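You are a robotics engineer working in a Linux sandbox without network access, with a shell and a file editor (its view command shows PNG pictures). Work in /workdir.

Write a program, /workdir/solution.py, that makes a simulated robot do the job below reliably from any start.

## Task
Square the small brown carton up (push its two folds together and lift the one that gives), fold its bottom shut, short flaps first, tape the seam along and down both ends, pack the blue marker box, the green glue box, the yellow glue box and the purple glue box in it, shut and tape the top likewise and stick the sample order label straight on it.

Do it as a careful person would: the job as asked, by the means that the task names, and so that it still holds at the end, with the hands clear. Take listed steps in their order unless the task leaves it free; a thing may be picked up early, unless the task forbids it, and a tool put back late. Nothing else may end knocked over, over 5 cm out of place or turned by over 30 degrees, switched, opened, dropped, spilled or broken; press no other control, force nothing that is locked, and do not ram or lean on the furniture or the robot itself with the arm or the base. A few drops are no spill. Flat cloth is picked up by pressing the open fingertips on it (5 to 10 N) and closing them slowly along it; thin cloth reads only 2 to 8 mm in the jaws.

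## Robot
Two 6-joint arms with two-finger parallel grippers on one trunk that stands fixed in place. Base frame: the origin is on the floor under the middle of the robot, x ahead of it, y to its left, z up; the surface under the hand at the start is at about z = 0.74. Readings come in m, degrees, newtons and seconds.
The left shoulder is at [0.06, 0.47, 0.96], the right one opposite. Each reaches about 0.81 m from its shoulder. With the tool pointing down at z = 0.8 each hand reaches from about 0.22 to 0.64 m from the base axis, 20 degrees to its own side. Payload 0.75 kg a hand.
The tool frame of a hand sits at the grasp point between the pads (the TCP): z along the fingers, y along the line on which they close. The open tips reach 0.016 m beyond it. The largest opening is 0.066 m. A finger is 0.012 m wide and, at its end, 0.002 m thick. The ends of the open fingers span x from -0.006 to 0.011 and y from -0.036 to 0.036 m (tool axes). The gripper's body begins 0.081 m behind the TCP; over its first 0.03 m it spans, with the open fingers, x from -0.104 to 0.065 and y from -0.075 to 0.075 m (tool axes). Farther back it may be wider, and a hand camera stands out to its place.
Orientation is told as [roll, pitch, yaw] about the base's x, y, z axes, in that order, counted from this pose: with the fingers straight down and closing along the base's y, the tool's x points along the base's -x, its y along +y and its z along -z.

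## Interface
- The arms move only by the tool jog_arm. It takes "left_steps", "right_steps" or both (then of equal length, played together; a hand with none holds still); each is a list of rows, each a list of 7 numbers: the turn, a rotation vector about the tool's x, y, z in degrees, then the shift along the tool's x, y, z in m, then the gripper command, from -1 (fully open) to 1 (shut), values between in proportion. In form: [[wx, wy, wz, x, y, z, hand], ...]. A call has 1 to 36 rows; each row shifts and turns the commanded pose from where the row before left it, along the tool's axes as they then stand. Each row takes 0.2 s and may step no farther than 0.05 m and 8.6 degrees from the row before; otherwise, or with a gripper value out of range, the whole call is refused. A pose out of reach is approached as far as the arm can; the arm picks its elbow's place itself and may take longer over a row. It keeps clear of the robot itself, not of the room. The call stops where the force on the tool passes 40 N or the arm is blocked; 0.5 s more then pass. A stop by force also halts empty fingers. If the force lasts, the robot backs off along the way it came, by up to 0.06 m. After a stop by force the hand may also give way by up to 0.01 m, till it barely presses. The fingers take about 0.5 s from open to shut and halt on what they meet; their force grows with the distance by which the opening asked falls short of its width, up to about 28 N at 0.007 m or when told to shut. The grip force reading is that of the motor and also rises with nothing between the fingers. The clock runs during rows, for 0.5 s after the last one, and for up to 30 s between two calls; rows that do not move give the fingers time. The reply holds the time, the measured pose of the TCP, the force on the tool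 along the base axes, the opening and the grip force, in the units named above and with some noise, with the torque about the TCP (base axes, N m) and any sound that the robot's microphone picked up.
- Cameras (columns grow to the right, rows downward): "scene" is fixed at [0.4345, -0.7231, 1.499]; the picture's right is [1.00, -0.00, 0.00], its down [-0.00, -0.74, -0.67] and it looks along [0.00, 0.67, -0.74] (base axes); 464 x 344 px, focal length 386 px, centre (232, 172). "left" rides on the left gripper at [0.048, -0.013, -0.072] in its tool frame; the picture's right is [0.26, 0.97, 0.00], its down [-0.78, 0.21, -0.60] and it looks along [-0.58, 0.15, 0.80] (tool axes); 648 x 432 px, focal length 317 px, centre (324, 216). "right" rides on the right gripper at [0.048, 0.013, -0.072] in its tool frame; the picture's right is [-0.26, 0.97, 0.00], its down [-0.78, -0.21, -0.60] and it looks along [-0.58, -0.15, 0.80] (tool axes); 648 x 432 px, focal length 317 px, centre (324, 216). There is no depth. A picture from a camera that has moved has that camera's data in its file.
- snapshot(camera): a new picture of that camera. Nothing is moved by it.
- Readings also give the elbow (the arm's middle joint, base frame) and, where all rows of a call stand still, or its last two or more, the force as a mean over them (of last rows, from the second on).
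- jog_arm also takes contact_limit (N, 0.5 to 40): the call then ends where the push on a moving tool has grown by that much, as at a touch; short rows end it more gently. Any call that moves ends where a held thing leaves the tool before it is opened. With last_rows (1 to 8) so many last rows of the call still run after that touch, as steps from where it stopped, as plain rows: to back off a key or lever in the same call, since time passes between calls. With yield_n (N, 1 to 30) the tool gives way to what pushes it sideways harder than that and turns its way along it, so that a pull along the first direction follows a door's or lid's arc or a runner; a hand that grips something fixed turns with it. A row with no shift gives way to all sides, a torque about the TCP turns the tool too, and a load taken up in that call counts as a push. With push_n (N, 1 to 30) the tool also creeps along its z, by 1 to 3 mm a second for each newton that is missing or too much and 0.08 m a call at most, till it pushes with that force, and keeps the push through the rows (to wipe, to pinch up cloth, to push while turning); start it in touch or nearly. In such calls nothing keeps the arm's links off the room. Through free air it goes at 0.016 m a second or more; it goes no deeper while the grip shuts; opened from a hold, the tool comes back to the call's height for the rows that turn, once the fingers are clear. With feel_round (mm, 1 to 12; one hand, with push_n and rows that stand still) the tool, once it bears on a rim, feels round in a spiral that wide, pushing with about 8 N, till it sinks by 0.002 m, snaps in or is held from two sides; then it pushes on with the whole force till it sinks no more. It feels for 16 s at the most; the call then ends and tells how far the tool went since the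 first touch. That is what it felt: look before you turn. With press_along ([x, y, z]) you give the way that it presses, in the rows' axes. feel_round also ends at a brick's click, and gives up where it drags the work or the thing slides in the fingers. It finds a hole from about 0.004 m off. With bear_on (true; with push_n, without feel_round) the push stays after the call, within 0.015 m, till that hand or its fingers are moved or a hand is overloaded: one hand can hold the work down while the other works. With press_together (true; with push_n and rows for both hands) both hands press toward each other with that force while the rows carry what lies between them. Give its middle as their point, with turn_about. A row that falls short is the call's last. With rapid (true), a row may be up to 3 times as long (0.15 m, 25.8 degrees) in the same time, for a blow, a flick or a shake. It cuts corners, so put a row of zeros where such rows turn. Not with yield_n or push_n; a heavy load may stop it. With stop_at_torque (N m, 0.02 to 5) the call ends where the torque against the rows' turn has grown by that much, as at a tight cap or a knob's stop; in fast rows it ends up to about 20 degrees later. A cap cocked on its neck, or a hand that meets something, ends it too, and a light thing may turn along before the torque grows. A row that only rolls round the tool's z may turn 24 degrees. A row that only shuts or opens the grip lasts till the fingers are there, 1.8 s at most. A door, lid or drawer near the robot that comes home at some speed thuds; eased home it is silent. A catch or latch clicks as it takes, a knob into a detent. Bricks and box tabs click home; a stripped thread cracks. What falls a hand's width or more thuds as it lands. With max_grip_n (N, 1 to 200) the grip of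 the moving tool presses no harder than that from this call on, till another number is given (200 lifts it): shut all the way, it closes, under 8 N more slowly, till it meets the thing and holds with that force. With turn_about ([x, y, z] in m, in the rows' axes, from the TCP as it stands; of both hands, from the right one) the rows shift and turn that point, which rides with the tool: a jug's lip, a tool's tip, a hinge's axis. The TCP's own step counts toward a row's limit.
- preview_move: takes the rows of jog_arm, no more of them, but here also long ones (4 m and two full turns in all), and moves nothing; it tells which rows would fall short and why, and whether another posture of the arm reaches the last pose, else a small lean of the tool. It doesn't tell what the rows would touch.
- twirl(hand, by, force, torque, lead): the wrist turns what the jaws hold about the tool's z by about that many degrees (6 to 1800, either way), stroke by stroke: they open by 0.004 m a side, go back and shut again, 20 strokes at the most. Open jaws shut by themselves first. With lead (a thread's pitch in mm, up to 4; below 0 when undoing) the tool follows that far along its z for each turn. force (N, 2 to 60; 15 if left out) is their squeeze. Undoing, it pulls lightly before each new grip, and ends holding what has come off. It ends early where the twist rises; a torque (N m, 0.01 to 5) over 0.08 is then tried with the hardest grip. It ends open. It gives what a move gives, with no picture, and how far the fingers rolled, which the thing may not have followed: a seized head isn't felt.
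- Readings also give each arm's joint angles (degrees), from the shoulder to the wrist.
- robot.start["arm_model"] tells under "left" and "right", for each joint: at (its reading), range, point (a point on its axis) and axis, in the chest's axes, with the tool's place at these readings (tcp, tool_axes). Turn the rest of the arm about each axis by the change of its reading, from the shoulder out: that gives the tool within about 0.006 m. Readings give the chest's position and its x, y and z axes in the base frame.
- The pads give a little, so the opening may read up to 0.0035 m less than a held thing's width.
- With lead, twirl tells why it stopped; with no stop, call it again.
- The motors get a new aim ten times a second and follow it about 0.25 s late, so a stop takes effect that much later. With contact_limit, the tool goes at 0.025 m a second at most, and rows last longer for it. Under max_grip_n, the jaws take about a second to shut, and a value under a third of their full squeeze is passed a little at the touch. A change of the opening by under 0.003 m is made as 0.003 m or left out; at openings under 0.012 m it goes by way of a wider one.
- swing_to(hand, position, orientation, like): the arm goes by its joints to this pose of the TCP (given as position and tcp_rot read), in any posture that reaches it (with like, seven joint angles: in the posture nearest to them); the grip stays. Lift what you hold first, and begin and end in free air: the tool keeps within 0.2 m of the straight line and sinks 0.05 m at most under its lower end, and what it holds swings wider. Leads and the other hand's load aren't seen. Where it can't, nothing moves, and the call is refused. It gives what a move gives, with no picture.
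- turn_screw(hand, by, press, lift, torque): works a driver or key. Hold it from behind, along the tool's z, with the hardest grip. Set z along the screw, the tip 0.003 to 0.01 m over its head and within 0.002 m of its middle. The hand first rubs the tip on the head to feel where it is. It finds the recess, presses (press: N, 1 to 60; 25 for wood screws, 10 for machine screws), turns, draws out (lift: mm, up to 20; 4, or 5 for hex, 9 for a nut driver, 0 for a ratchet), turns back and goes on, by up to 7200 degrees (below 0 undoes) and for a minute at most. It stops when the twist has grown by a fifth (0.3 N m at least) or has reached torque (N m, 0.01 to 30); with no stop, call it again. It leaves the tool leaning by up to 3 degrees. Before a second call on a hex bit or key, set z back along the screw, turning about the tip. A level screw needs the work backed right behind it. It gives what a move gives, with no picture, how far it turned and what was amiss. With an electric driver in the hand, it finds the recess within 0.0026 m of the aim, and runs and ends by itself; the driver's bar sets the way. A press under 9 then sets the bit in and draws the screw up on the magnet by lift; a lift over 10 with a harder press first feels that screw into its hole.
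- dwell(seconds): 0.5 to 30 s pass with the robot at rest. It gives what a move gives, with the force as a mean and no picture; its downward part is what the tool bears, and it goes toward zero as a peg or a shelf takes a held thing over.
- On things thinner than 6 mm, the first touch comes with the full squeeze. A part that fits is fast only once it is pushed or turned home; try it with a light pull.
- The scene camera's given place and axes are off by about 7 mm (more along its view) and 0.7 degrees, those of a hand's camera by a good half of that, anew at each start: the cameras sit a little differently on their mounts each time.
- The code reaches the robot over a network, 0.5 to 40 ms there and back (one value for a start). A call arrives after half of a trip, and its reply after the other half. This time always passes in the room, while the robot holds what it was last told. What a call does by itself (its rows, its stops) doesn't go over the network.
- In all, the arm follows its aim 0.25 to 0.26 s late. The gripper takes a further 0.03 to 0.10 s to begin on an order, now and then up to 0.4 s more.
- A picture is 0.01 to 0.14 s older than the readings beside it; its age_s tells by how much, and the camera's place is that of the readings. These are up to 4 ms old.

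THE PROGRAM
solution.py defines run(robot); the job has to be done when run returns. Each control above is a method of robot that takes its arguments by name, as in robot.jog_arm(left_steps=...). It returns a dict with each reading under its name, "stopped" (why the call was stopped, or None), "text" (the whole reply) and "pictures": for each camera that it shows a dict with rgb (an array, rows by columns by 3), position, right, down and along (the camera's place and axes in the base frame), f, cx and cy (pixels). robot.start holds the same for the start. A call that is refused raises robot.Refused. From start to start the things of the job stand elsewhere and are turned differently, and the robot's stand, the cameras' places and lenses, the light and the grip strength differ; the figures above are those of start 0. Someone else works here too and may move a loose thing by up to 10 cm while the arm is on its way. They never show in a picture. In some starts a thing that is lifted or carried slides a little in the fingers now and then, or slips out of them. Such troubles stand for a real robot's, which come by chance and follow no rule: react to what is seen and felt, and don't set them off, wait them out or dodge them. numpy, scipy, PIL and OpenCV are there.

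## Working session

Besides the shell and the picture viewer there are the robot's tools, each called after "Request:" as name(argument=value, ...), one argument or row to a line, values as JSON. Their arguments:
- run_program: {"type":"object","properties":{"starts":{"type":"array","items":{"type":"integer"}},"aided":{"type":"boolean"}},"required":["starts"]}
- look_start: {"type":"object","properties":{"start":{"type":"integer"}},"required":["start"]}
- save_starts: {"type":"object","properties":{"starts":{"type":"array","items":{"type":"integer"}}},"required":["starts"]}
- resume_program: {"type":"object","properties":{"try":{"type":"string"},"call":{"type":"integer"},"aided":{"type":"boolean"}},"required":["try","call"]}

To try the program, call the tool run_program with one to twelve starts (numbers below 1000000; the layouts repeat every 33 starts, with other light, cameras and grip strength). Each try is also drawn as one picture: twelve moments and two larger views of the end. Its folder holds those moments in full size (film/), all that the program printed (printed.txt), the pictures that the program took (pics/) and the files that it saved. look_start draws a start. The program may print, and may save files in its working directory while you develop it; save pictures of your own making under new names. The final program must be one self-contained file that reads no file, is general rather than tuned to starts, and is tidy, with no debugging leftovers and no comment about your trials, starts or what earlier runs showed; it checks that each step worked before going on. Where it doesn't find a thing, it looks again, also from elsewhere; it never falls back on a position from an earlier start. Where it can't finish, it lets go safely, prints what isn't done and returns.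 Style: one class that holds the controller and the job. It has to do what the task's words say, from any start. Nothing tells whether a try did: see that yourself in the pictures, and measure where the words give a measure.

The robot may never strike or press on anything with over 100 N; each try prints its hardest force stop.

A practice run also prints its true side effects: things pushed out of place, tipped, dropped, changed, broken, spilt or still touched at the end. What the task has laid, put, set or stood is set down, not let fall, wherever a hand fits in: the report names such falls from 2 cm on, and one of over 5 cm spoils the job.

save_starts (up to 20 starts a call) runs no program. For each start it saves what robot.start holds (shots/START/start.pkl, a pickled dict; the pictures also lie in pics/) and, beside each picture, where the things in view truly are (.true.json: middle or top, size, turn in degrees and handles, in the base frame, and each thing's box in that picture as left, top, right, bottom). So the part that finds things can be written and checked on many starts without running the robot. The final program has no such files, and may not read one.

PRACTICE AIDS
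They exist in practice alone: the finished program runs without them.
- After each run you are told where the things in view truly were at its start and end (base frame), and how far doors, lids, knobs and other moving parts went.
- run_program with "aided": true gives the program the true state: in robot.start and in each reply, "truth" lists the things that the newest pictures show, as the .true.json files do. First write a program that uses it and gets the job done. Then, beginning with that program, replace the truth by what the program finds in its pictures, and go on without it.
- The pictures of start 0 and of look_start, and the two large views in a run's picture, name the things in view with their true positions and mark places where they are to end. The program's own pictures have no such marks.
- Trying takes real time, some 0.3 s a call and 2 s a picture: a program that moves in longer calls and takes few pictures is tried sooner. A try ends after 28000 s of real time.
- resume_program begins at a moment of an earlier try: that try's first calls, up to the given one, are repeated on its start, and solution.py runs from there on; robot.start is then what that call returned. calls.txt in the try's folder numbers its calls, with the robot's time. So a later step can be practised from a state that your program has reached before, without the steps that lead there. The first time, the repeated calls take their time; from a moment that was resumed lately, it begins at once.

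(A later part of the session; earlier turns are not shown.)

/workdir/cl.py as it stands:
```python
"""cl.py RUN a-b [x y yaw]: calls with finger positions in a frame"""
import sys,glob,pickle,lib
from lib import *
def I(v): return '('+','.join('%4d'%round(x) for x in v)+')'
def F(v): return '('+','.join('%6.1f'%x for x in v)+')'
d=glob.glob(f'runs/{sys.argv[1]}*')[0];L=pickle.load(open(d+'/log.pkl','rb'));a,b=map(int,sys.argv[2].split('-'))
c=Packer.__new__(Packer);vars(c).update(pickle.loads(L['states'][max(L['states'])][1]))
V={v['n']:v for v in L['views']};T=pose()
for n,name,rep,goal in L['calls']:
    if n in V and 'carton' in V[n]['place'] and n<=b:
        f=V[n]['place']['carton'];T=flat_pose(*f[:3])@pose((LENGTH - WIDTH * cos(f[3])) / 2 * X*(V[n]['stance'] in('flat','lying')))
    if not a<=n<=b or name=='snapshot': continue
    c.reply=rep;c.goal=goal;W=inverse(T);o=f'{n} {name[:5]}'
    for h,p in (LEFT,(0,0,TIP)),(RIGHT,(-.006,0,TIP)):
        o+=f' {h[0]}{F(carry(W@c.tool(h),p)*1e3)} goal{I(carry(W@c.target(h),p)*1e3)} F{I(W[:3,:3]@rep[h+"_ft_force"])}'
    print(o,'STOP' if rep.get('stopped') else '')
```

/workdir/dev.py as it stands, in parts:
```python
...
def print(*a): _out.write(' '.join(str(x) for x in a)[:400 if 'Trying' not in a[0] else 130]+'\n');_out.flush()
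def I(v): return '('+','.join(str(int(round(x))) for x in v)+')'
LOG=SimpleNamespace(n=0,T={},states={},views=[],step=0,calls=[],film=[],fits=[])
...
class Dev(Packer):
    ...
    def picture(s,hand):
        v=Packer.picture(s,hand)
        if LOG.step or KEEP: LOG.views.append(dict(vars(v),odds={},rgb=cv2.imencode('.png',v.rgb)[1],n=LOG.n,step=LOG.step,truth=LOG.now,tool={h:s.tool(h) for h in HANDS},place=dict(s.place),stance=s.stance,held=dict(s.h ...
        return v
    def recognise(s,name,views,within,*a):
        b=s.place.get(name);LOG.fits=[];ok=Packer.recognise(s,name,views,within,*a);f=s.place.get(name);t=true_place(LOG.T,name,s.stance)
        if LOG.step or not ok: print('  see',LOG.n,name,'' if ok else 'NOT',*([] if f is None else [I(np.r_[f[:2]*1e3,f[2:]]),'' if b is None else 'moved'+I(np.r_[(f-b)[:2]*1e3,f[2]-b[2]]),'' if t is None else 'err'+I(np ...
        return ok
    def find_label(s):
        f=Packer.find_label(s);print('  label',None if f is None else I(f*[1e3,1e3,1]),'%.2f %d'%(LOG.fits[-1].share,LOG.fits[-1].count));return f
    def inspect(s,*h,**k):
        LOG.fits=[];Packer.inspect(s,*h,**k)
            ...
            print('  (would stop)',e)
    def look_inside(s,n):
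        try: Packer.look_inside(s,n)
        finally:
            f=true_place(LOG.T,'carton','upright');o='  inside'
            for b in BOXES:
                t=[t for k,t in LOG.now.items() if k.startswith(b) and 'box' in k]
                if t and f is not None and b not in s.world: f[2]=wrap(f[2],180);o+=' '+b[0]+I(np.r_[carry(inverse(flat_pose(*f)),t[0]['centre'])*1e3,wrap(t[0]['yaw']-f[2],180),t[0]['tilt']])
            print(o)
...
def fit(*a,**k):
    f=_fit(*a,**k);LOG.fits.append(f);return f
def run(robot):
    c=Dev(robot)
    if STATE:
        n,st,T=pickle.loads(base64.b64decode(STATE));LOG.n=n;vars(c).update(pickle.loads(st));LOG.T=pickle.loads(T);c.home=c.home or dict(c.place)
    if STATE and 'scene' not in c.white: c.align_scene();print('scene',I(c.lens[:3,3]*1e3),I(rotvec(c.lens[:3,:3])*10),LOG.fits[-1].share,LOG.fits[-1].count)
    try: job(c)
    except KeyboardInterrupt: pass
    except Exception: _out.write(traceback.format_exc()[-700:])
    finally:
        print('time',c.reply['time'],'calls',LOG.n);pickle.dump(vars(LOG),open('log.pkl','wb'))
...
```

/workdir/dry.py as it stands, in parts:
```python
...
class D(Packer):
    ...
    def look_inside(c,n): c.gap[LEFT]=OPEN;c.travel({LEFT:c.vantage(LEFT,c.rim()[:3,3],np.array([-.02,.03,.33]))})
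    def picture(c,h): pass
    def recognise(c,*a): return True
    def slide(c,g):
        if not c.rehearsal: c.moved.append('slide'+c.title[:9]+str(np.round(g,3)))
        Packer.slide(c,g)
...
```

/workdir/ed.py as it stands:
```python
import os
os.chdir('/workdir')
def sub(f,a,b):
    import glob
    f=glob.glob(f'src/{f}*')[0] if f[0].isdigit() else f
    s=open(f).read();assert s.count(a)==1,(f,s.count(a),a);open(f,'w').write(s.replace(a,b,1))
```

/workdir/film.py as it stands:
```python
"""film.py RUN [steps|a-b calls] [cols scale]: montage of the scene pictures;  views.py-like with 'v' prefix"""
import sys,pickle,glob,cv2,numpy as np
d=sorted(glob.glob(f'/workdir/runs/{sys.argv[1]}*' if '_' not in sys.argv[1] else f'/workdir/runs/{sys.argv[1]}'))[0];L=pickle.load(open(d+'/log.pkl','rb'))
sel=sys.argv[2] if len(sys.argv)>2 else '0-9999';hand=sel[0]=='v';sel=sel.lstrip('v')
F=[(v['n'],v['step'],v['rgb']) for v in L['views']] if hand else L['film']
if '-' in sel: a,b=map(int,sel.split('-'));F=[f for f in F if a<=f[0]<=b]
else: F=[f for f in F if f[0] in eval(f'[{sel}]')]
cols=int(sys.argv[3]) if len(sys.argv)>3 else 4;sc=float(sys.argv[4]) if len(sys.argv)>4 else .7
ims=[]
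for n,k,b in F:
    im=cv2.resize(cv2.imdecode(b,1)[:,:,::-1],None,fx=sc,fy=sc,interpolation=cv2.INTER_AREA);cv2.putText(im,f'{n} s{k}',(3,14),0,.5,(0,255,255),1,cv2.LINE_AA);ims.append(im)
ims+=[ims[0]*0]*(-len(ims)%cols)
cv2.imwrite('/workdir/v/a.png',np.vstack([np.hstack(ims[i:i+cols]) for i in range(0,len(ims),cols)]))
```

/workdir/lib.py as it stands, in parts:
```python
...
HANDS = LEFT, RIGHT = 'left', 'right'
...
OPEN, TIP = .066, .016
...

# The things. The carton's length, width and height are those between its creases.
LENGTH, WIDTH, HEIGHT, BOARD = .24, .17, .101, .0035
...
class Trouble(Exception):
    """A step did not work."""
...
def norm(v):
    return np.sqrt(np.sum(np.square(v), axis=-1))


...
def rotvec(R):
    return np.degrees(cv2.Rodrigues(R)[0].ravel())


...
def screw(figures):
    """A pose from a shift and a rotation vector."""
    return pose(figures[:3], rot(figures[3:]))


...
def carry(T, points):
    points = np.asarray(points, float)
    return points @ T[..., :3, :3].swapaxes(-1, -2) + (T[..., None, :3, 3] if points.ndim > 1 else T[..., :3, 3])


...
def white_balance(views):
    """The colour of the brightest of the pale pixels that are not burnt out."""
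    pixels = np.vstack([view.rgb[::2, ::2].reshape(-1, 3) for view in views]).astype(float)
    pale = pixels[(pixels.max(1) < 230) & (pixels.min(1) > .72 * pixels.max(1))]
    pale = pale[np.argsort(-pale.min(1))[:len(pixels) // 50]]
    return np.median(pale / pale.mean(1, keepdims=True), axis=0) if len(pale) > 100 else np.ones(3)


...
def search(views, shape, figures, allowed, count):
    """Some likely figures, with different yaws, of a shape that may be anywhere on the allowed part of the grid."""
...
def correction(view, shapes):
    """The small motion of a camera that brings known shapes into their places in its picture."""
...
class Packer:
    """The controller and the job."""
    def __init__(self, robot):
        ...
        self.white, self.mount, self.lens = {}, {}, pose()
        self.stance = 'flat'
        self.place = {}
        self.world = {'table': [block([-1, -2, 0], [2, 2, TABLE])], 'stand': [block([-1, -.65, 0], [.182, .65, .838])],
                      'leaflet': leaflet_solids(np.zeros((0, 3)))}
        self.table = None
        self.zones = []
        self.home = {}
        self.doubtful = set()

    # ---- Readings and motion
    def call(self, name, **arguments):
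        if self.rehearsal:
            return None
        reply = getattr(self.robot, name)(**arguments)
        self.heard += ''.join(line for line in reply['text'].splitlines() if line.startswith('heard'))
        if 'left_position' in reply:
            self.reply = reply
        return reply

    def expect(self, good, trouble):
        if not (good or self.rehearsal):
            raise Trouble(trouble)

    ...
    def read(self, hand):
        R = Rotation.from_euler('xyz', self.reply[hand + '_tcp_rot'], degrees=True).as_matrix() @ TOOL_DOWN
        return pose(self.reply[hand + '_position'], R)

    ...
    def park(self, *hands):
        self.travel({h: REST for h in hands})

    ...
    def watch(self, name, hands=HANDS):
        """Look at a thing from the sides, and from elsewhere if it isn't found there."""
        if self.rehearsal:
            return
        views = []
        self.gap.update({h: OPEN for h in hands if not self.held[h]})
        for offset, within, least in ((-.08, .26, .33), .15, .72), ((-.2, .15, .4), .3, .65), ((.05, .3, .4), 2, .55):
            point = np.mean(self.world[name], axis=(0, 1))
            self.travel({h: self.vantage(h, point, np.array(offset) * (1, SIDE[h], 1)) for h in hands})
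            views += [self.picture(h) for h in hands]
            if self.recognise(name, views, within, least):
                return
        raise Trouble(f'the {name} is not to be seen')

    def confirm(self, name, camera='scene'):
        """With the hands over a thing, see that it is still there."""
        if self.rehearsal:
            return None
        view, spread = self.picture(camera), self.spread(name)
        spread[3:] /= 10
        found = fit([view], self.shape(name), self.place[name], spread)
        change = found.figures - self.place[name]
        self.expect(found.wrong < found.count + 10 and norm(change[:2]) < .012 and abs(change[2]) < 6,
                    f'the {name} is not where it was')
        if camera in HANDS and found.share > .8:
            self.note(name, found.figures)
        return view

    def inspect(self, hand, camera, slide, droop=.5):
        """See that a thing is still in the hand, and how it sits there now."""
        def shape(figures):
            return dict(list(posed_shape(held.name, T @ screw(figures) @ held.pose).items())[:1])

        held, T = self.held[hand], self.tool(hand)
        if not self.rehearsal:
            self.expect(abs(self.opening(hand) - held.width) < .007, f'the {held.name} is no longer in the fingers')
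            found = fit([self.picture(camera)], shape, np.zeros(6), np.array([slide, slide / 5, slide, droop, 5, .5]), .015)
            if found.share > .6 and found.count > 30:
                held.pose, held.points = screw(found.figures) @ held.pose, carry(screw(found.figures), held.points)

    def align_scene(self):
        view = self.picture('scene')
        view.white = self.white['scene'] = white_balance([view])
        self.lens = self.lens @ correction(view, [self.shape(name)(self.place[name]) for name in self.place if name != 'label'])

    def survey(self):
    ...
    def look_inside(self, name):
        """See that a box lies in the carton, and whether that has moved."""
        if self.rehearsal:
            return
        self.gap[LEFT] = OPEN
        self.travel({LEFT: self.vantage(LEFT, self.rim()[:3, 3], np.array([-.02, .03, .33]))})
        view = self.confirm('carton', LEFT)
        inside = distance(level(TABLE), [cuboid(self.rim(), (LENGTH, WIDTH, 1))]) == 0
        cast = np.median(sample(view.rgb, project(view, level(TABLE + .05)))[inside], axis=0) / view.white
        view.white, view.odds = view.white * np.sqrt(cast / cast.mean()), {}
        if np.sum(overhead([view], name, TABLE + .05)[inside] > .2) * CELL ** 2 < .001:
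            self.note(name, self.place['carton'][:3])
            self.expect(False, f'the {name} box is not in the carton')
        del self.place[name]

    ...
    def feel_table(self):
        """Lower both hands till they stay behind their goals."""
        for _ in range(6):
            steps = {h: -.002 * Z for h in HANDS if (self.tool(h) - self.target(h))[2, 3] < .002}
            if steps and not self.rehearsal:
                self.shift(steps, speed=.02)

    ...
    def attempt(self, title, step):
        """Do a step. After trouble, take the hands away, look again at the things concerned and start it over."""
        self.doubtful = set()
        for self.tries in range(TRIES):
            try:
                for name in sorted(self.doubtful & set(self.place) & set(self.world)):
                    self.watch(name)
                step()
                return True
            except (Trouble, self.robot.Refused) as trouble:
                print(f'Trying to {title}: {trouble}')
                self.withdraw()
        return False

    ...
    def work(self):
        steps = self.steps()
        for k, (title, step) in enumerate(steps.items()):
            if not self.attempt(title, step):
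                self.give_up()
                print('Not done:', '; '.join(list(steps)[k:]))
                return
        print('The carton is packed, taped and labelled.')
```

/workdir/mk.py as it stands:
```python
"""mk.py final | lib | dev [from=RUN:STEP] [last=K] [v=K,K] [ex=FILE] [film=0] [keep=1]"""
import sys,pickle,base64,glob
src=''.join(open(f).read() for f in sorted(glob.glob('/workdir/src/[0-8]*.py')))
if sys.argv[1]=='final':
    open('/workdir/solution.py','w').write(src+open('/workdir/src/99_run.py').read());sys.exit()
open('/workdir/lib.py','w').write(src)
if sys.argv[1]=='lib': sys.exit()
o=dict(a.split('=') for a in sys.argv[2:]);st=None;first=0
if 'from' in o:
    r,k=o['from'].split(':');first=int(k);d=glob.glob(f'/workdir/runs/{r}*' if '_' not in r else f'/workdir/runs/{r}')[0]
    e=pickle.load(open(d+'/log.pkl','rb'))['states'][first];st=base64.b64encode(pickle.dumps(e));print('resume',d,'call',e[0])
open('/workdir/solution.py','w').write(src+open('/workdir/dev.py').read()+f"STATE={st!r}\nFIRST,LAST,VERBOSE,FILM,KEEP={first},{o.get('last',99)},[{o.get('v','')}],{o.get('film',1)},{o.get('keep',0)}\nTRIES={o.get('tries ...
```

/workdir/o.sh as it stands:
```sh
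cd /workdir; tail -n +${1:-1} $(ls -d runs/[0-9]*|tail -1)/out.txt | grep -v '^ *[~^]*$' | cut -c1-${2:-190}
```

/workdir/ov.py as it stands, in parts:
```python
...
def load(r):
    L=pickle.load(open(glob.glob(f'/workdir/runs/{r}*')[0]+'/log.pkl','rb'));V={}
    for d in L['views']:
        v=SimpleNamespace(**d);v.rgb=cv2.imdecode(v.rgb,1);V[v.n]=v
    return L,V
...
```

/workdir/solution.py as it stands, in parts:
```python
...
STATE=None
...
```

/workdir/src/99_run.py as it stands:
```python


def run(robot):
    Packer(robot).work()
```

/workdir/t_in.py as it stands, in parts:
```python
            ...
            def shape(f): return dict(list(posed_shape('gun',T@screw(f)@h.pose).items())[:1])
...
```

```bash
cd /workdir && cat > /tmp/e.py <<'EOF'
from ed import *
sub('30',"""            found = fit([self.picture(camera)], shape, np.zeros(6), np.array([slide, slide / 5, slide, droop, 5, .5]), .015)
            if found.share > .6 and found.count > 30:
                held.pose, held.points = screw(found.figures) @ held.pose, carry(screw(found.figures), held.points)
""","""            views, spread = [self.picture(camera)], np.array([slide, slide / 5, slide, droop, 5, .5])
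            fits = (fit(views, shape, np.r_[0, 0, 0, 0, swing, 0.], spread, .015) for swing in (0, 7, 14, -7, 21))
            change = screw(next((found.figures for found in fits if found.share > .6 and found.count > 30), np.zeros(6)))
            held.pose, held.points = change @ held.pose, carry(change, held.points)
""")
sub('30',"""            if self.recognise(name, views, within, least):
                return
""","""            if self.recognise(name, views, within, least):
                self.align_scene()
                return
""")
sub('30',"""        view.white = self.white['scene'] = white_balance([view])
        self.lens = self.lens @ correction(view, [self.shape(name)(self.place[name]) for name in self.place if name != 'label'])
""","""        view.white = self.white.setdefault('scene', white_balance([view]))
        shapes = [self.shape(name)(self.place[name]) for name in self.place if name in self.world and name != 'label']
        self.lens = self.lens @ correction(view, shapes)
""")
sub('30',"""    def align_scene(self):
""","""    def align_scene(self):
        \"\"\"Make the scene camera agree with the hands' cameras on where the things are.\"\"\"
""")
sub('30',"""        \"\"\"With the hands over a thing, see that it is still there.\"\"\"""","""        \"\"\"With the hands over a thing, see that it is still there. What was doubted in this step has been looked at anew.\"\"\"""")
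sub('30',"""        found = fit([view], self.shape(name), self.place[name], spread)
        change = found.figures - self.place[name]
        self.expect(found.wrong < found.count + 10 and norm(change[:2]) < .012 and abs(change[2]) < 6,
                    f'the {name} is not where it was')
        if camera in HANDS and found.share > .8:
""","""        found = fit([view], self.shape(name), self.place[name], spread, .02)
        change = found.figures - self.place[name]
        there = found.wrong < found.count + 10 and norm(change[:2]) < .012 and abs(change[2]) < 6
        if not there and (name, camera) not in self.alarms:
            self.alarms.add((name, camera))
            self.doubtful.add(name)
            raise Trouble(f'the {name} is not where it was')
        if there and camera in HANDS and found.share > .8:
""")
sub('10',"        self.doubtful = set()\n","        self.doubtful, self.alarms = set(), set()\n")
sub('80',"        self.doubtful = set()\n","        self.doubtful, self.alarms = set(), set()\n")
sub('80',"""                for name in sorted(self.doubtful & set(self.place) & set(self.world)):
                    self.watch(name)
""","""                for name in sorted(self.doubtful & set(self.place) & set(self.world)):
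                    self.watch(name)
                    self.doubtful.remove(name)
""")
sub('dev.py',"""    if STATE and 'scene' not in c.white: c.align_scene();print('scene',I(c.lens[:3,3]*1e3),I(rotvec(c.lens[:3,:3])*10),LOG.fits[-1].share,LOG.fits[-1].count)
""","")
sub('dev.py',"b=s.place.get(name);LOG.fits=[];ok=Packer.recognise(s,name,views,within,*a);","b=s.place.get(name);LOG.fits=[];ok=Packer.recognise(s,name,views,within,*a);")
sub('dev.py',"""    def look_inside(s,n):
""","""    def look_inside(s,n):
        if s.rehearsal: return
""")
sub('dev.py',"""    def find_label(s):
""","""    def find_label(s):
        if s.rehearsal: return Packer.find_label(s)
""")
sub('70',"""        self.gap[LEFT] = OPEN
        self.park(RIGHT)
        for offset""","""        if self.rehearsal:
            return np.zeros(3)
        self.gap[LEFT] = OPEN
        self.park(RIGHT)
        for offset""")
EOF
python3 /tmp/e.py; grep -n "rehearsal" src/*.py | cut -c1-150 | head -40
```

```text
src/10_motion.py:26:        self.rehearsal, self.wary = False, 0
src/10_motion.py:44:        if self.rehearsal:
src/10_motion.py:53:        if not (good or self.rehearsal):
src/10_motion.py:73:        if self.rehearsal:
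src/10_motion.py:93:        if self.rehearsal:
src/20_plan.py:49:        """Whether an action gets through its rehearsal."""
src/20_plan.py:52:        self.rehearsal = True
src/20_plan.py:121:        if self.rehearsal:
src/30_see.py:78:        if self.rehearsal:
src/30_see.py:93:        if self.rehearsal:
src/30_see.py:114:        if not self.rehearsal:
src/40_boxes.py:52:            if self.rehearsal and not self.feasible(self.fetch, name):
src/40_boxes.py:143:        if self.rehearsal:
src/50_carton.py:12:        if self.rehearsal and self.nearness('carton', ['table'] + ['stand'] * (stance == 'flat')) < .004 + .006 * self.wary:
src/50_carton.py:80:            if steps and not self.rehearsal:
src/50_carton.py:105:            floor.update({h: 0 if self.rehearsal else (self.tool(h) - low[h])[2, 3] + .0005 for h in HANDS})
src/50_carton.py:133:            if self.stance == 'flat' and not self.rehearsal and not self.feasible(self.square):
src/50_carton.py:197:        pinched, goal = {}, SEALING if self.rehearsal else self.site(SEALING, self.fold, self.tape)
src/60_tape.py:43:            if self.rehearsal and (farther or turn) and self.nearness('gun', ['table']) < .004:
src/70_label.py:55:        if self.rehearsal:
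```

```bash
cd /workdir && cat > rs.py <<'EOF'
"""rs.py [RUN…]: what went wrong in the latest (or given) runs"""
import sys,glob,re
R=sys.argv[1:] or [sorted(glob.glob('runs/[0-9]*'))[-1][5:8]]
for d in sorted(sum((glob.glob(f'runs/{r}*') for r in R),[])):
    print('##',d[5:]);head=None;L=open(d+'/out.txt').read().split('\n');do=''
    for i,l in enumerate(L):
        if l.startswith('=='): head=l;do='';continue
        if l.startswith('  do'): do=l
        m=re.search(r'err\((-?\d+),(-?\d+),(-?\d+)',l)
        bad=l.startswith(('Trying','Not done','time','The carton','  label','  inside','ERR')) or 'NOT' in l or 'Error' in l or l.startswith('STOP') and not L[i+1].startswith('Trying') or (m and max(abs(int(x)) for x in m.groups())>7)
        if l.startswith('  inside') and 'b(' not in l: bad=False
        if bad:
            if head and not l.startswith(('time','The','  label','  inside')): print(head);head=None
            print(re.sub(r'Trying to [^:]*:','  !',l)[:125],do[4:60] if l.startswith('Trying') else '')
EOF
python3 mk.py dev && python3 mk.py lib && OMP_NUM_THREADS=1 timeout 500 python3 dry.py 0 3 1
```

```text
multiprocessing.pool.RemoteTraceback: 
"""
Traceback (most recent call last):
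  File "/workdir/dry.py", line 80, in go
    try: step()
         ~~~~^^
  File "/workdir/lib.py", line 1152, in make_room
    self.drag(goal + bool(k) * np.clip(goal - here, [-.005, -.005, -1], [.005, .005, 1]))
    ~~~~~~~~~^^^^^^^^^^^^^^^^^^^^^^^^^^^^^^^^^^^^^^^^^^^^^^^^^^^^^^^^^^^^^^^^^^^^^^^^^^^^
  File "/workdir/lib.py", line 1246, in drag
    self.watch('carton')
    ~~~~~~~~~~^^^^^^^^^^
  File "/workdir/lib.py", line 988, in watch
    self.align_scene()
    ~~~~~~~~~~~~~~~~^^
  File "/workdir/lib.py", line 1025, in align_scene
    view.white = self.white.setdefault('scene', white_balance([view]))
                                                ~~~~~~~~~~~~~^^^^^^^^
  File "/workdir/lib.py", line 427, in white_balance
    pixels = np.vstack([view.rgb[::2, ::2].reshape(-1, 3) for view in views]).astype(float)
                        ^^^^^^^^
AttributeError: 'NoneType' object has no attribute 'rgb'
"""

The above exception was the direct cause of the following exception:

Traceback (most recent call last):
  File "/workdir/dry.py", line 93, in <module>
    for o in p.imap(partial(go,verbose=6 if len(S)<4 else 2),S):
             ~~~~~~^^^^^^^^^^^^^^^^^^^^^^^^^^^^^^^^^^^^^^^^^^^^
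AttributeError: 'NoneType' object has no attribute 'rgb'
```

```bash
cd /workdir && python3 - <<'EOF'
from ed import *
sub('dry.py',"    def picture(c,h): pass\n","    def picture(c,h): pass\n    def align_scene(c): pass\n    def feel_table(c): pass\n")
EOF
OMP_NUM_THREADS=1 timeout 500 python3 dry.py 0 3 1 4
```

```text
 0 0.41,-0.03,-90 0.37,-0.05,-20 0.37,-0.05,-20 p b y ok 12s
 3 0.41,-0.03,-100 0.37,-0.05,-20 0.37,-0.05,-20 b y g ok 16s
 1 0.43,-0.05,-90 0.37,-0.05,-20 0.37,-0.05,-20 b y g ok 10s
 4 0.43,0.01,-100 0.37,-0.05,-20 0.37,-0.05,-20 p g y b ok 18s
ok
```

Request:
run_program(
  starts=[66,68,69],
  aided=true,
)

```text
start 66: the program ran to its end; ended at 911 s after 481 calls; force stops 0; side effects: none; picture: runs/088_start66/film.png
truly, at the start (base frame, m): small brown carton middle [0.323, -0.036, 0.742], turned -93.0 degrees; blue marker box middle [0.556, 0.23, 0.76], turned 36.0 degrees; small brown carton inside top [0.278, -0.034, 0.828], turned -93.0 degrees; green glue box middle [0.3, 0.333, 0.761], turned 77.0 degrees; yellow glue box middle [0.402, 0.186, 0.754], turned -17.0 degrees; purple glue box middle [0.444, 0.334, 0.754], turned -5.0 degrees; sample order label middle [0.513, -0.393, 0.815], turned -82.0 degrees; small brown carton left wall middle [0.324, -0.001, 0.749], turned to 2.0 degrees (shut 90.0, open 0.0); small brown carton left bottom flap middle [0.235, 0.003, 0.749], turned to 0.0 degrees (shut 90.0, open 0.0); small brown carton front bottom flap middle [0.229, -0.032, 0.742], turned to 0.0 degrees (shut 90.0, open 0.0); small brown carton left top flap middle [0.414, -0.006, 0.749], turned to 0.0 degrees (shut 90.0, open 0.0); small brown carton front top flap middle [0.416, -0.041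, 0.742], turned to 0.0 degrees (shut 90.0, open 0.0); small brown carton back wall middle [0.314, -0.206, 0.752], turned to 178.0 degrees (shut 90.0, open 0.0); small brown carton back bottom flap middle [0.221, -0.202, 0.752], turned to 0.0 degrees (shut 90.0, open 0.0); small brown carton back top flap middle [0.408, -0.211, 0.752], turned to 0.0 degrees (shut 90.0, open 0.0)
truly, at the end (base frame, m): small brown carton middle [0.34, -0.132, 0.792], turned 159.0 degrees; sample order label middle [0.354, -0.087, 0.845], turned -111.0 degrees; label feeder middle [0.539, -0.39, 0.777], turned -82.0 degrees; blue tape gun middle [0.427, -0.569, 0.769], turned 3.0 degrees; small brown carton front top flap middle [0.355, -0.092, 0.843], turned to 90.6 degrees (shut 90.0, open 0.0)
truly, parts that move: small brown carton left wall turns from 90 (shut) to 0 (open) degrees: 2 at the start, 2 to 132.6 on the way, 87.9 at the end; small brown carton left bottom flap turns from 90 (shut) to 0 (open) degrees: 0 at the start, -0.4 to 172 on the way, 89.8 at the end; small brown carton front bottom flap turns from 90 (shut) to 0 (open) degrees: 0 at the start, -0.4 to 90.7 on the way, 90.2 at the end; small brown carton left top flap turns from 90 (shut) to 0 (open) degrees: 0 at the start, -39.1 to 172 on the way, 103.9 at the end; small brown carton front top flap turns from 90 (shut) to 0 (open) degrees: 0 at the start, -40.5 to 90.6 on the way, 90.6 at the end; small brown carton back wall turns from 90 (shut) to 0 (open) degrees: 178 at the start, 47.4 to 178 on the way, 92.1 at the end; small brown carton back bottom flap turns from 90 (shut) to 0 (open) degrees: 0 at the start, 0 to 90.7 on the way, 90.2 at the end; small brown carton back top flap turns from 90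 (shut) to 0 (open) degrees: 0 at the start, -41.5 to 90.6 on the way, 90.5 at the end

start 68: the program ran to its end; ended at 244 s after 149 calls; force stops 3, the hardest at 47 N; side effects: none; picture: runs/088_start68/film.png
truly, at the start (base frame, m): small brown carton middle [0.332, 0.065, 0.742], turned -77.0 degrees; blue marker box middle [0.548, 0.364, 0.76], turned -89.0 degrees; small brown carton inside top [0.289, 0.055, 0.828], turned -77.0 degrees; green glue box middle [0.429, 0.447, 0.761], turned 91.0 degrees; yellow glue box middle [0.38, 0.304, 0.754], turned -9.0 degrees; purple glue box middle [0.313, 0.493, 0.754], turned 174.0 degrees; sample order label middle [0.379, -0.294, 0.815], turned -98.0 degrees; small brown carton back bottom flap middle [0.28, -0.122, 0.752], turned to 0.0 degrees (shut 90.0, open 0.0); small brown carton back wall middle [0.371, -0.1, 0.752], turned to 178.0 degrees (shut 90.0, open 0.0); small brown carton front bottom flap middle [0.241, 0.043, 0.742], turned to 0.0 degrees (shut 90.0, open 0.0); small brown carton left bottom flap middle [0.236, 0.078, 0.749], turned to 0.0 degrees (shut 90.0, open 0.0); small brown carton left wall middle [0.324, 0.099, 0.749], turned to 2.0 degrees (shut 90.0, open 0.0); small brown carton back top flap middle [0.462, -0.079, 0.752], turned to 0.0 degrees (shut 90.0, open 0.0); small brown carton front top flap middle [0.423, 0.087, 0.742], turned to 0.0 degrees (shut 90.0, open 0.0); small brown carton left top flap middle [0.411, 0.12, 0.749], turned to 0.0 degrees (shut 90.0, open 0.0); label feeder middle [0.405, -0.297, 0.777], turned -98.0 degrees
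truly, at the end (base frame, m): small brown carton middle [0.369, 0.168, 0.742], turned -72.0 degrees; blue marker box middle [0.548, 0.364, 0.76], turned -89.0 degrees; small brown carton inside top [0.327, 0.155, 0.829], turned -72.0 degrees; green glue box middle [0.429, 0.447, 0.761], turned 91.0 degrees; yellow glue box middle [0.438, 0.566, 0.754], turned 1.0 degrees; purple glue box middle [0.294, 0.564, 0.754], turned -180.0 degrees; sample order label middle [0.379, -0.294, 0.815], turned -98.0 degrees; label feeder middle [0.405, -0.297, 0.777], turned -98.0 degrees; blue tape gun middle [0.416, -0.467, 0.769], turned -9.0 degrees; small brown carton left top flap middle [0.444, 0.229, 0.749], turned to 0.0 degrees (shut 90.0, open 0.0); small brown carton left wall middle [0.358, 0.202, 0.749], turned to 2.0 degrees (shut 90.0, open 0.0)
truly, parts that move: small brown carton back bottom flap turns from 90 (shut) to 0 (open) degrees: 0 at the start, 0 to 0 on the way, 0 at the end; small brown carton back wall turns from 90 (shut) to 0 (open) degrees: 178 at the start, 178 to 178 on the way, 178 at the end; small brown carton front bottom flap turns from 90 (shut) to 0 (open) degrees: 0 at the start, 0 to 0 on the way, 0 at the end; small brown carton left bottom flap turns from 90 (shut) to 0 (open) degrees: 0 at the start, 0 to 0 on the way, 0 at the end; small brown carton left wall turns from 90 (shut) to 0 (open) degrees: 2 at the start, 2 to 2 on the way, 2 at the end; small brown carton back top flap turns from 90 (shut) to 0 (open) degrees: 0 at the start, 0 to 0 on the way, 0 at the end; small brown carton front top flap turns from 90 (shut) to 0 (open) degrees: 0 at the start, 0 to 0 on the way, -0 at the end; small brown carton left top flap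 turns from 90 (shut) to 0 (open) degrees: 0 at the start, 0 to 0 on the way, 0 at the end

start 69: the program ran to its end; ended at 904 s after 487 calls; force stops 0; side effects: none; picture: runs/088_start69/film.png
truly, at the start (base frame, m): small brown carton middle [0.331, -0.041, 0.742], turned -75.0 degrees; blue marker box middle [0.467, 0.415, 0.76], turned 49.0 degrees; small brown carton inside top [0.288, -0.053, 0.828], turned -75.0 degrees; green glue box middle [0.577, 0.003, 0.761], turned 27.0 degrees; yellow glue box middle [0.268, 0.207, 0.754], turned -159.0 degrees; purple glue box middle [0.282, 0.362, 0.754], turned -131.0 degrees; sample order label middle [0.482, -0.383, 0.815], turned -81.0 degrees; small brown carton back wall middle [0.374, -0.206, 0.752], turned to 178.0 degrees (shut 90.0, open 0.0); small brown carton back bottom flap middle [0.283, -0.229, 0.752], turned to 0.0 degrees (shut 90.0, open 0.0); small brown carton left wall middle [0.322, -0.007, 0.749], turned to 2.0 degrees (shut 90.0, open 0.0); small brown carton front bottom flap middle [0.24, -0.065, 0.742], turned to 0.0 degrees (shut 90.0, open 0.0); small brown carton left bottom flap middle [0.235, -0.03, 0.749], turned to 0.0 degrees (shut 90.0, open 0.0); small brown carton back top flap middle [0.465, -0.182, 0.752], turned to 0.0 degrees (shut 90.0, open 0.0); small brown carton front top flap middle [0.421, -0.017, 0.742], turned to 0.0 degrees (shut 90.0, open 0.0); small brown carton left top flap middle [0.409, 0.016, 0.749], turned to 0.0 degrees (shut 90.0, open 0.0); label feeder middle [0.508, -0.379, 0.777], turned -81.0 degrees
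truly, at the end (base frame, m): small brown carton middle [0.346, -0.126, 0.792], turned 159.0 degrees; blue marker box middle [0.422, -0.067, 0.795], turned 75.0 degrees; small brown carton inside top [0.377, -0.045, 0.748], turned 159.0 degrees; green glue box middle [0.349, -0.061, 0.766], turned -109.0 degrees; yellow glue box middle [0.405, 0.007, 0.761], turned 159.0 degrees; purple glue box middle [0.406, -0.084, 0.761], turned 68.0 degrees; sample order label middle [0.482, -0.383, 0.815], turned -81.0 degrees; small brown carton front top flap middle [0.341, -0.14, 0.884], turned to -20.1 degrees (shut 90.0, open 0.0); label feeder middle [0.508, -0.379, 0.777], turned -81.0 degrees; blue tape gun middle [0.422, -0.523, 0.769], turned 10.0 degrees; small brown carton back top flap middle [0.41, 0.05, 0.884], turned to -18.1 degrees (shut 90.0, open 0.0); small brown carton left top flap middle [0.453, -0.074, 0.859], turned to 63.2 degrees (shut 90.0, open 0.0)
truly, parts that move: small brown carton back wall turns from 90 (shut) to 0 (open) degrees: 178 at the start, 45 to 178 on the way, 91.1 at the end; small brown carton back bottom flap turns from 90 (shut) to 0 (open) degrees: 0 at the start, -0.8 to 90.8 on the way, 90 at the end; small brown carton left wall turns from 90 (shut) to 0 (open) degrees: 2 at the start, 2 to 135 on the way, 88.9 at the end; small brown carton front bottom flap turns from 90 (shut) to 0 (open) degrees: 0 at the start, -1.2 to 90.8 on the way, 90.2 at the end; small brown carton left bottom flap turns from 90 (shut) to 0 (open) degrees: 0 at the start, -0.2 to 172 on the way, 89.8 at the end; small brown carton back top flap turns from 90 (shut) to 0 (open) degrees: 0 at the start, -37.6 to 1.5 on the way, -18.1 at the end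; small brown carton front top flap turns from 90 (shut) to 0 (open) degrees: 0 at the start, -40.8 to 1 on the way, -20.1 at the end; small brown carton left top flap turns from 90 (shut) to 0 (open) degrees: 0 at the start, -42.6 to 105.8 on the way, 63.2 at the end
```

```bash
cd /workdir && python3 rs.py
```

```text
## 088_start66
== 5 fold the long bottom flaps n151 t255
  ! the carton is not where it was  action [48] [0, 0]
  inside y(1,58,21,0,0) p(27,-29,20,-88,6) g(-28,-29,28,-89,8) b(-10,-11,66,-90,8) 
  label (0,1,0) 0.99 84 
The carton is packed, taped and labelled. 
time 911.3 calls 481 
## 088_start68
== 2 square the carton up n78 t146
  ! stopped in row 5 (left hand): the force on the tool passed its limit at 47 N (the readings are fro  action [28, -90] [0, 0]
  ! stopped in row 5 (left hand): the force on the tool passed its limit at 46 N (the readings are fro  action [28, -90] [0, 0]
  ! stopped in row 3 (left hand): the force on the tool passed its limit at 40 N (the readings are fro  action [28, -90] [0, 0]
Not done: square the carton up; stand it on its top; fold the short bottom flaps; fold the long bottom flaps; tape the bottom 
time 244.2 calls 149 
## 088_start69
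== 1 make room n39 t44
  ! stopped in row 4 (left hand): the held thing left the tool; the commanded pose is now the measured one  carry_off ['left', 0, 10, 0, 0] [0]
  ! stopped in row 4 (left hand): the held thing left the tool; the commanded pose is now the measured one  carry_off ['left', 0, 10, 0, 0] [0]
== 12 pack the green box n356 t664
  ! the green is not where it was  pick [0, 22, 0] [0]
  inside y(2,58,21,0,0) p(33,-28,21,89,0) g(-27,-25,27,89,7) b(44,-6,55,-86,90) 
== 14 fold the short top flaps n412 t762
  ! something is in the way of a short flap  action [0, 18] [0, 0]
  ! something is in the way of a short flap  action [0, 18] [0, 0]
  ! something is in the way of a short flap  action [0, 18] [0, 0]
Not done: fold the short top flaps; fold the long top flaps; tape the top; put the gun back; stick the label on; rub the labe 
time 903.6 calls 487 
```

View /workdir/runs/088_start66/film.png

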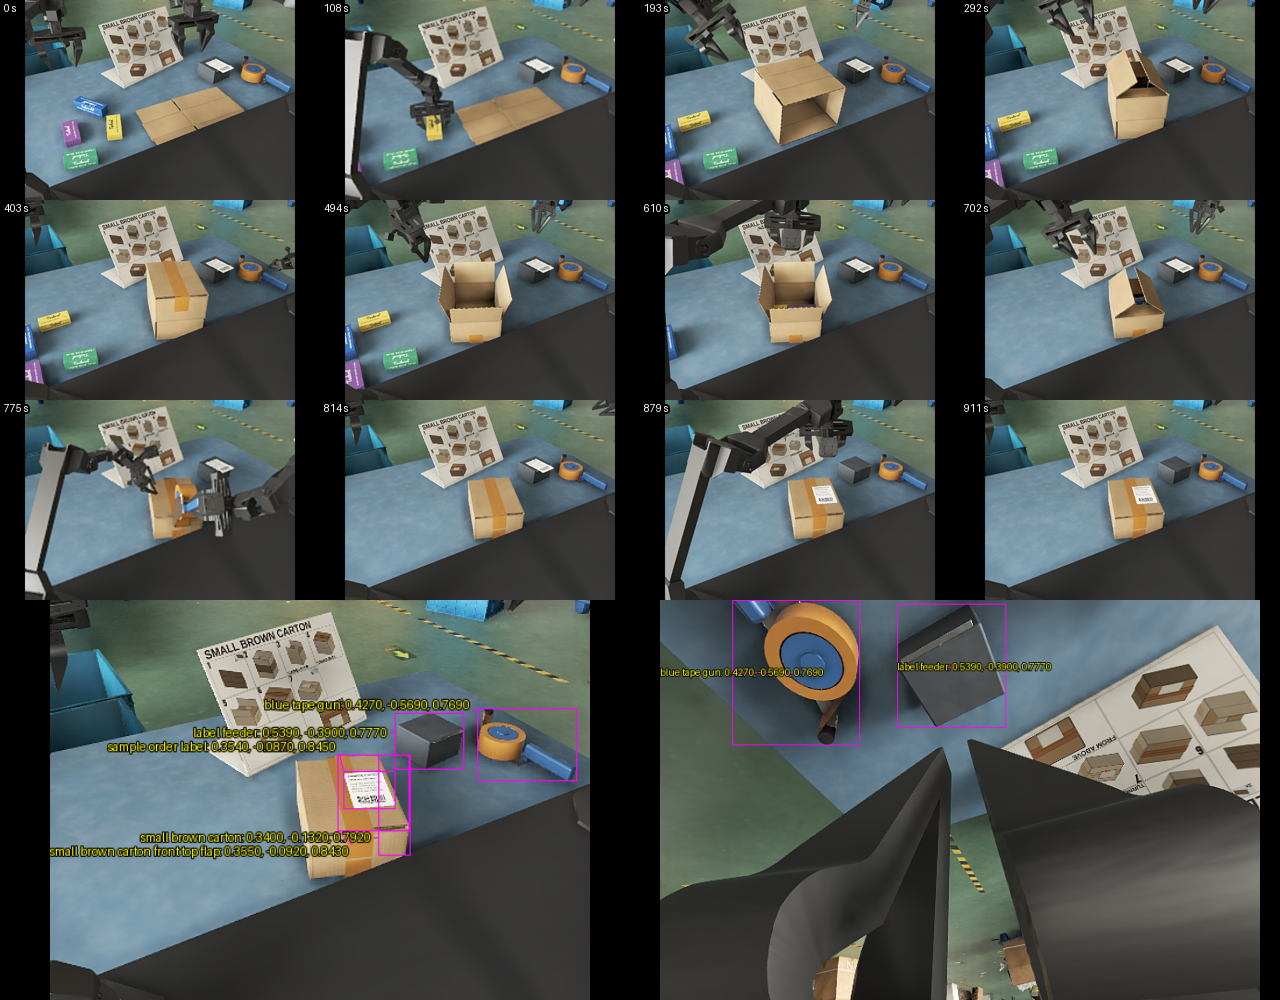

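```bash
cd /workdir; python3 cl.py 088_start68 81-91; sed -n '/== 2/,$p' runs/088_start68/out.txt | cut -c1-120 | grep -v Trying | head -12; echo; sed -n '/== 1 /,/== 2 /p;/== 10/,/== 14/p' runs/088_start69/out.txt | cut -c1-130 | grep -v '^\['
```

```text
82 jog_a l(-255.4,   0.2,   1.8) goal(-254,   0,   4) F(  -2,  -2,   5) r( 181.1,   0.1,  13.3) goal( 182,   0,  12) F(   2,  -6,   3) 
83 jog_a l(-255.3,   0.4,   1.7) goal(-254,   0,   2) F(  -6,  -4,  10) r( 181.2,   1.0,  11.6) goal( 182,   0,  10) F(   1,  -3,   2) 
84 jog_a l(-255.2,   0.5,   1.7) goal(-254,   0,   0) F( -14,  -6,  20) r( 181.0,   0.6,   9.1) goal( 182,   0,   8) F(   1,  -4,   2) 
85 jog_a l(-255.1,   0.7,   1.6) goal(-254,   0,  -2) F( -18,  -8,  27) r( 181.0,   0.8,   7.9) goal( 182,   0,   6) F(   2,  -5,   4) 
86 jog_a l(-255.1,   0.7,   1.6) goal(-254,   0,  -2) F( -18,  -7,  27) r( 181.0,   1.0,   7.8) goal( 182,   0,   4) F(   3,  -8,   7) 
87 jog_a l(-255.3,   0.3,   1.7) goal(-254,   0,   2) F(  -1,   3,  -1) r( 181.7,  -0.5,   8.0) goal( 182,   0,   8) F(  -1,   7,  -2) 
88 jog_a l(-244.8,   1.6,   1.7) goal(-215,   0,   2) F(  -4,  -2,   4) r( 181.7,  -1.0,   7.9) goal( 182,   0,   8) F(   0,   0,   0) STOP
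89 jog_a l(-239.4,   2.3,   8.5) goal(-245,   1,   1) F(   7,  -2,  10) r( 181.6,  -0.9,   8.0) goal( 181,  -1,   8) F(   0,   0,   0) 
90 jog_a l(-239.4,   2.3,   8.6) goal(-245,   1,   1) F(   7,  -2,  10) r( 181.6,  -0.8,   8.0) goal( 181,  -1,   8) F(   0,  -1,   0) 
91 jog_a l(-261.9,   0.2,  30.5) goal(-259,   1,  30) F(   2,   2,  -5) r( 181.6,  -0.8,   8.2) goal( 181,  -1,   8) F(  -1,   0,   0) 
== 2 square the carton up n78 t146
  do action [28, -90] [0, 0]
  conf 81 carton (0,1,0) 102 2
STOP 88 stopped in row 5 (left hand): the force on the tool passed its limit at 47 N (the readings are from after the 
  see 102 carton  (393,85,-73,2,0,0,0,0) moved(1,-3,0) err(-2,-6,-1) 0.93 400
  do action [28, -90] [0, 0]
  conf 106 carton (-1,1,0) 99 2
STOP 112 stopped in row 5 (left hand): the force on the tool passed its limit at 46 N (the readings are from after the 
  see 126 carton  (394,82,-73,2,0,0,0,0) moved(1,-4,0) err(-1,-5,-1) 0.94 404
  do action [28, -90] [0, 0]
  conf 130 carton (-1,1,0) 98 2
STOP 137 stopped in row 3 (left hand): the force on the tool passed its limit at 40 N (the readings are from after the 

== 1 make room n39 t44
  do carry_off ['left', 0, 10, 0, 0] [0]
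  conf 42 blue (-2,-1,0) 82 0
  inspect 49 (0,1,1,0,1,0) 0.91 115 doubt (39,4,15,5,20,5)
  do land [0.3, 0.48, 0] [0]
  do carry_off ['left', 0, 10, 0, 0] [0]
  conf 55 yellow (1,1,0) 79 0
STOP 60 stopped in row 4 (left hand): the held thing left the tool; the commanded pose is now the measured one
Trying to make room: stopped in row 4 (left hand): the held thing left the tool; the commanded pose is now the measured one
  see 72 blue  (302,479,1) moved(2,-1,1) err(5,-2,1) 0.93 112
  see 77 yellow  (271,206,22) moved(-3,1,1) err(3,-2,0) 0.99 100
  do carry_off ['left', 0, 10, 0, 0] [0]
  conf 81 yellow (1,1,-1) 77 0
STOP 86 stopped in row 4 (left hand): the held thing left the tool; the commanded pose is now the measured one
Trying to make room: stopped in row 4 (left hand): the held thing left the tool; the commanded pose is now the measured one
  see 98 yellow  (271,206,22) moved(0,-1,1) err(4,-2,0) 0.99 98
  do carry_off ['left', 0, 10, 0, 0] [0]
  conf 102 yellow (1,2,0) 81 0
  inspect 108 (-1,1,-1,0,-1,0) 0.96 142 doubt (9,4,7,5,9,4)
  do land [0.44, 0.46, -90] [0]
  do carry_off ['left', -25, 45, -12, 0.025] [0]
  conf 114 green (-1,1,-1) 45 0
  inspect 122 (2,0,4,0,0,0) 0.68 56 doubt (10,6,26,5,43,5)
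  do land [0.52, 0.46, 90] [0]
  do slide [-0.04, 0] [0, 0]
  conf 129 carton (-1,1,0) 92 0
  see 137 carton  (410,-56,-101,2,0,0,0,0) moved(0,-6,-1) err(4,-3,0) 0.99 340
== 2 square the carton up n139 t237
== 10 pack the yellow box n308 t578
  do pick [0, 0, 0] [0]
  conf 311 yellow (-2,3,0) 93 0
  inspect 318 (-2,1,-1,0,-1,0) 0.99 162 doubt (25,3,8,5,13,4)
  do lower [0, 0] [0]
  conf 320 carton (-2,-1,0) 105 12
  do shove [0, 0] [0]
  conf 334 carton (-1,4,0) 134 11
  inside y(3,59,23,0,0)
== 11 pack the purple box n335 t624
  do pick [0, 22, 0] [0]
  conf 337 purple (0,1,0) 68 0
  inspect 344 (-3,0,-1,0,1,0) 0.99 81 doubt (9,5,20,5,27,5)
  do lower [0, 0] [0]
  conf 347 carton (-1,-4,0) 104 10
  conf 355 carton (1,-1,0) 124 0
  inside y(3,59,22,0,0) p(26,-27,21,-89,6)
== 12 pack the green box n356 t664
  do pick [0, 22, 0] [0]
  conf 358 green (-6,-1,8) 46 0
Trying to pack the green box: the green is not where it was
  see 367 green  (513,463,98) moved(-7,3,8) err(5,-1,-1) 0.99 74
  do pick [0, 22, 0] [0]
  conf 371 green (0,0,1) 43 0
  inspect 378 (2,0,0,0,-1,0) 0.98 65 doubt (11,5,23,5,33,5)
  do lower [0, 0] [0]
  conf 381 carton (-1,-1,0) 106 8
  conf 390 carton (0,-1,0) 102 27
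  inside y(2,58,21,0,0) p(31,-28,21,88,7) g(-26,-25,27,89,7)
== 13 pack the blue box n391 t727
  do pick [180, 22, -10] [0]
  conf 393 blue (0,0,-2) 75 0
  inspect 400 (1,-1,3,0,-2,0) 0.88 98 doubt (36,4,20,5,19,5)
  do lower [0, 0] [0]
  conf 402 carton (-1,-1,0) 106 8
  conf 411 carton (0,0,0) 100 30
  inside y(2,58,21,0,0) p(33,-28,21,89,0) g(-27,-25,27,89,7) b(44,-6,55,-86,90)
== 14 fold the short top flaps n412 t762
```

```bash
cd /workdir && grep -E '^ *(5[7-9]|60|8[4-6]|10[5-7])\b' runs/088_start69/calls.txt | cut -c1-200; grep -E '^ *(69|70|71)\b' runs/087_start69/calls.txt | cut -c1-200; python3 - <<'EOF'
import pickle
L=pickle.load(open('runs/088_start69/log.pkl','rb'))
for n,name,rep,goal in L['calls']:
    if n in (58,59,60,61,85,86,105,106,107): print(n,name,rep['left_position'],rep['left_finger_gap'],rep['left_grasp_force'],rep['time'])
EOF
python3 film.py 088_start69 v334,355,390,411 2 .7
```

```text
57 87.3 s jog_arm
58 88.7 s jog_arm
59 91.0 s jog_arm
60 92.9 s jog_arm
84 136.8 s jog_arm
85 139.2 s jog_arm
86 141.3 s jog_arm
105 172.4 s jog_arm
106 175.0 s jog_arm
107 176.3 s jog_arm
69 118.9 s jog_arm
70 122.1 s jog_arm
71 124.2 s jog_arm
58 jog_arm [0.2712, 0.2151, 0.761] 0.0657 0.1 88.7
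59 jog_arm [0.2709, 0.2153, 0.7608] 0.0516 15.6 91.0
60 jog_arm [0.2722, 0.2131, 0.8346] 0.0276 0.0 92.9
61 jog_arm [0.2725, 0.2125, 0.8346] 0.0477 0.0 94.6
85 jog_arm [0.2684, 0.2166, 0.7619] 0.0516 15.4 139.2
86 jog_arm [0.2681, 0.2143, 0.8333] 0.0321 0.1 141.3
105 jog_arm [0.2685, 0.2166, 0.7619] 0.066 0.1 172.4
106 jog_arm [0.2684, 0.2169, 0.7616] 0.0516 15.1 175.0
107 jog_arm [0.2687, 0.2153, 0.8319] 0.0516 15.5 176.3
```

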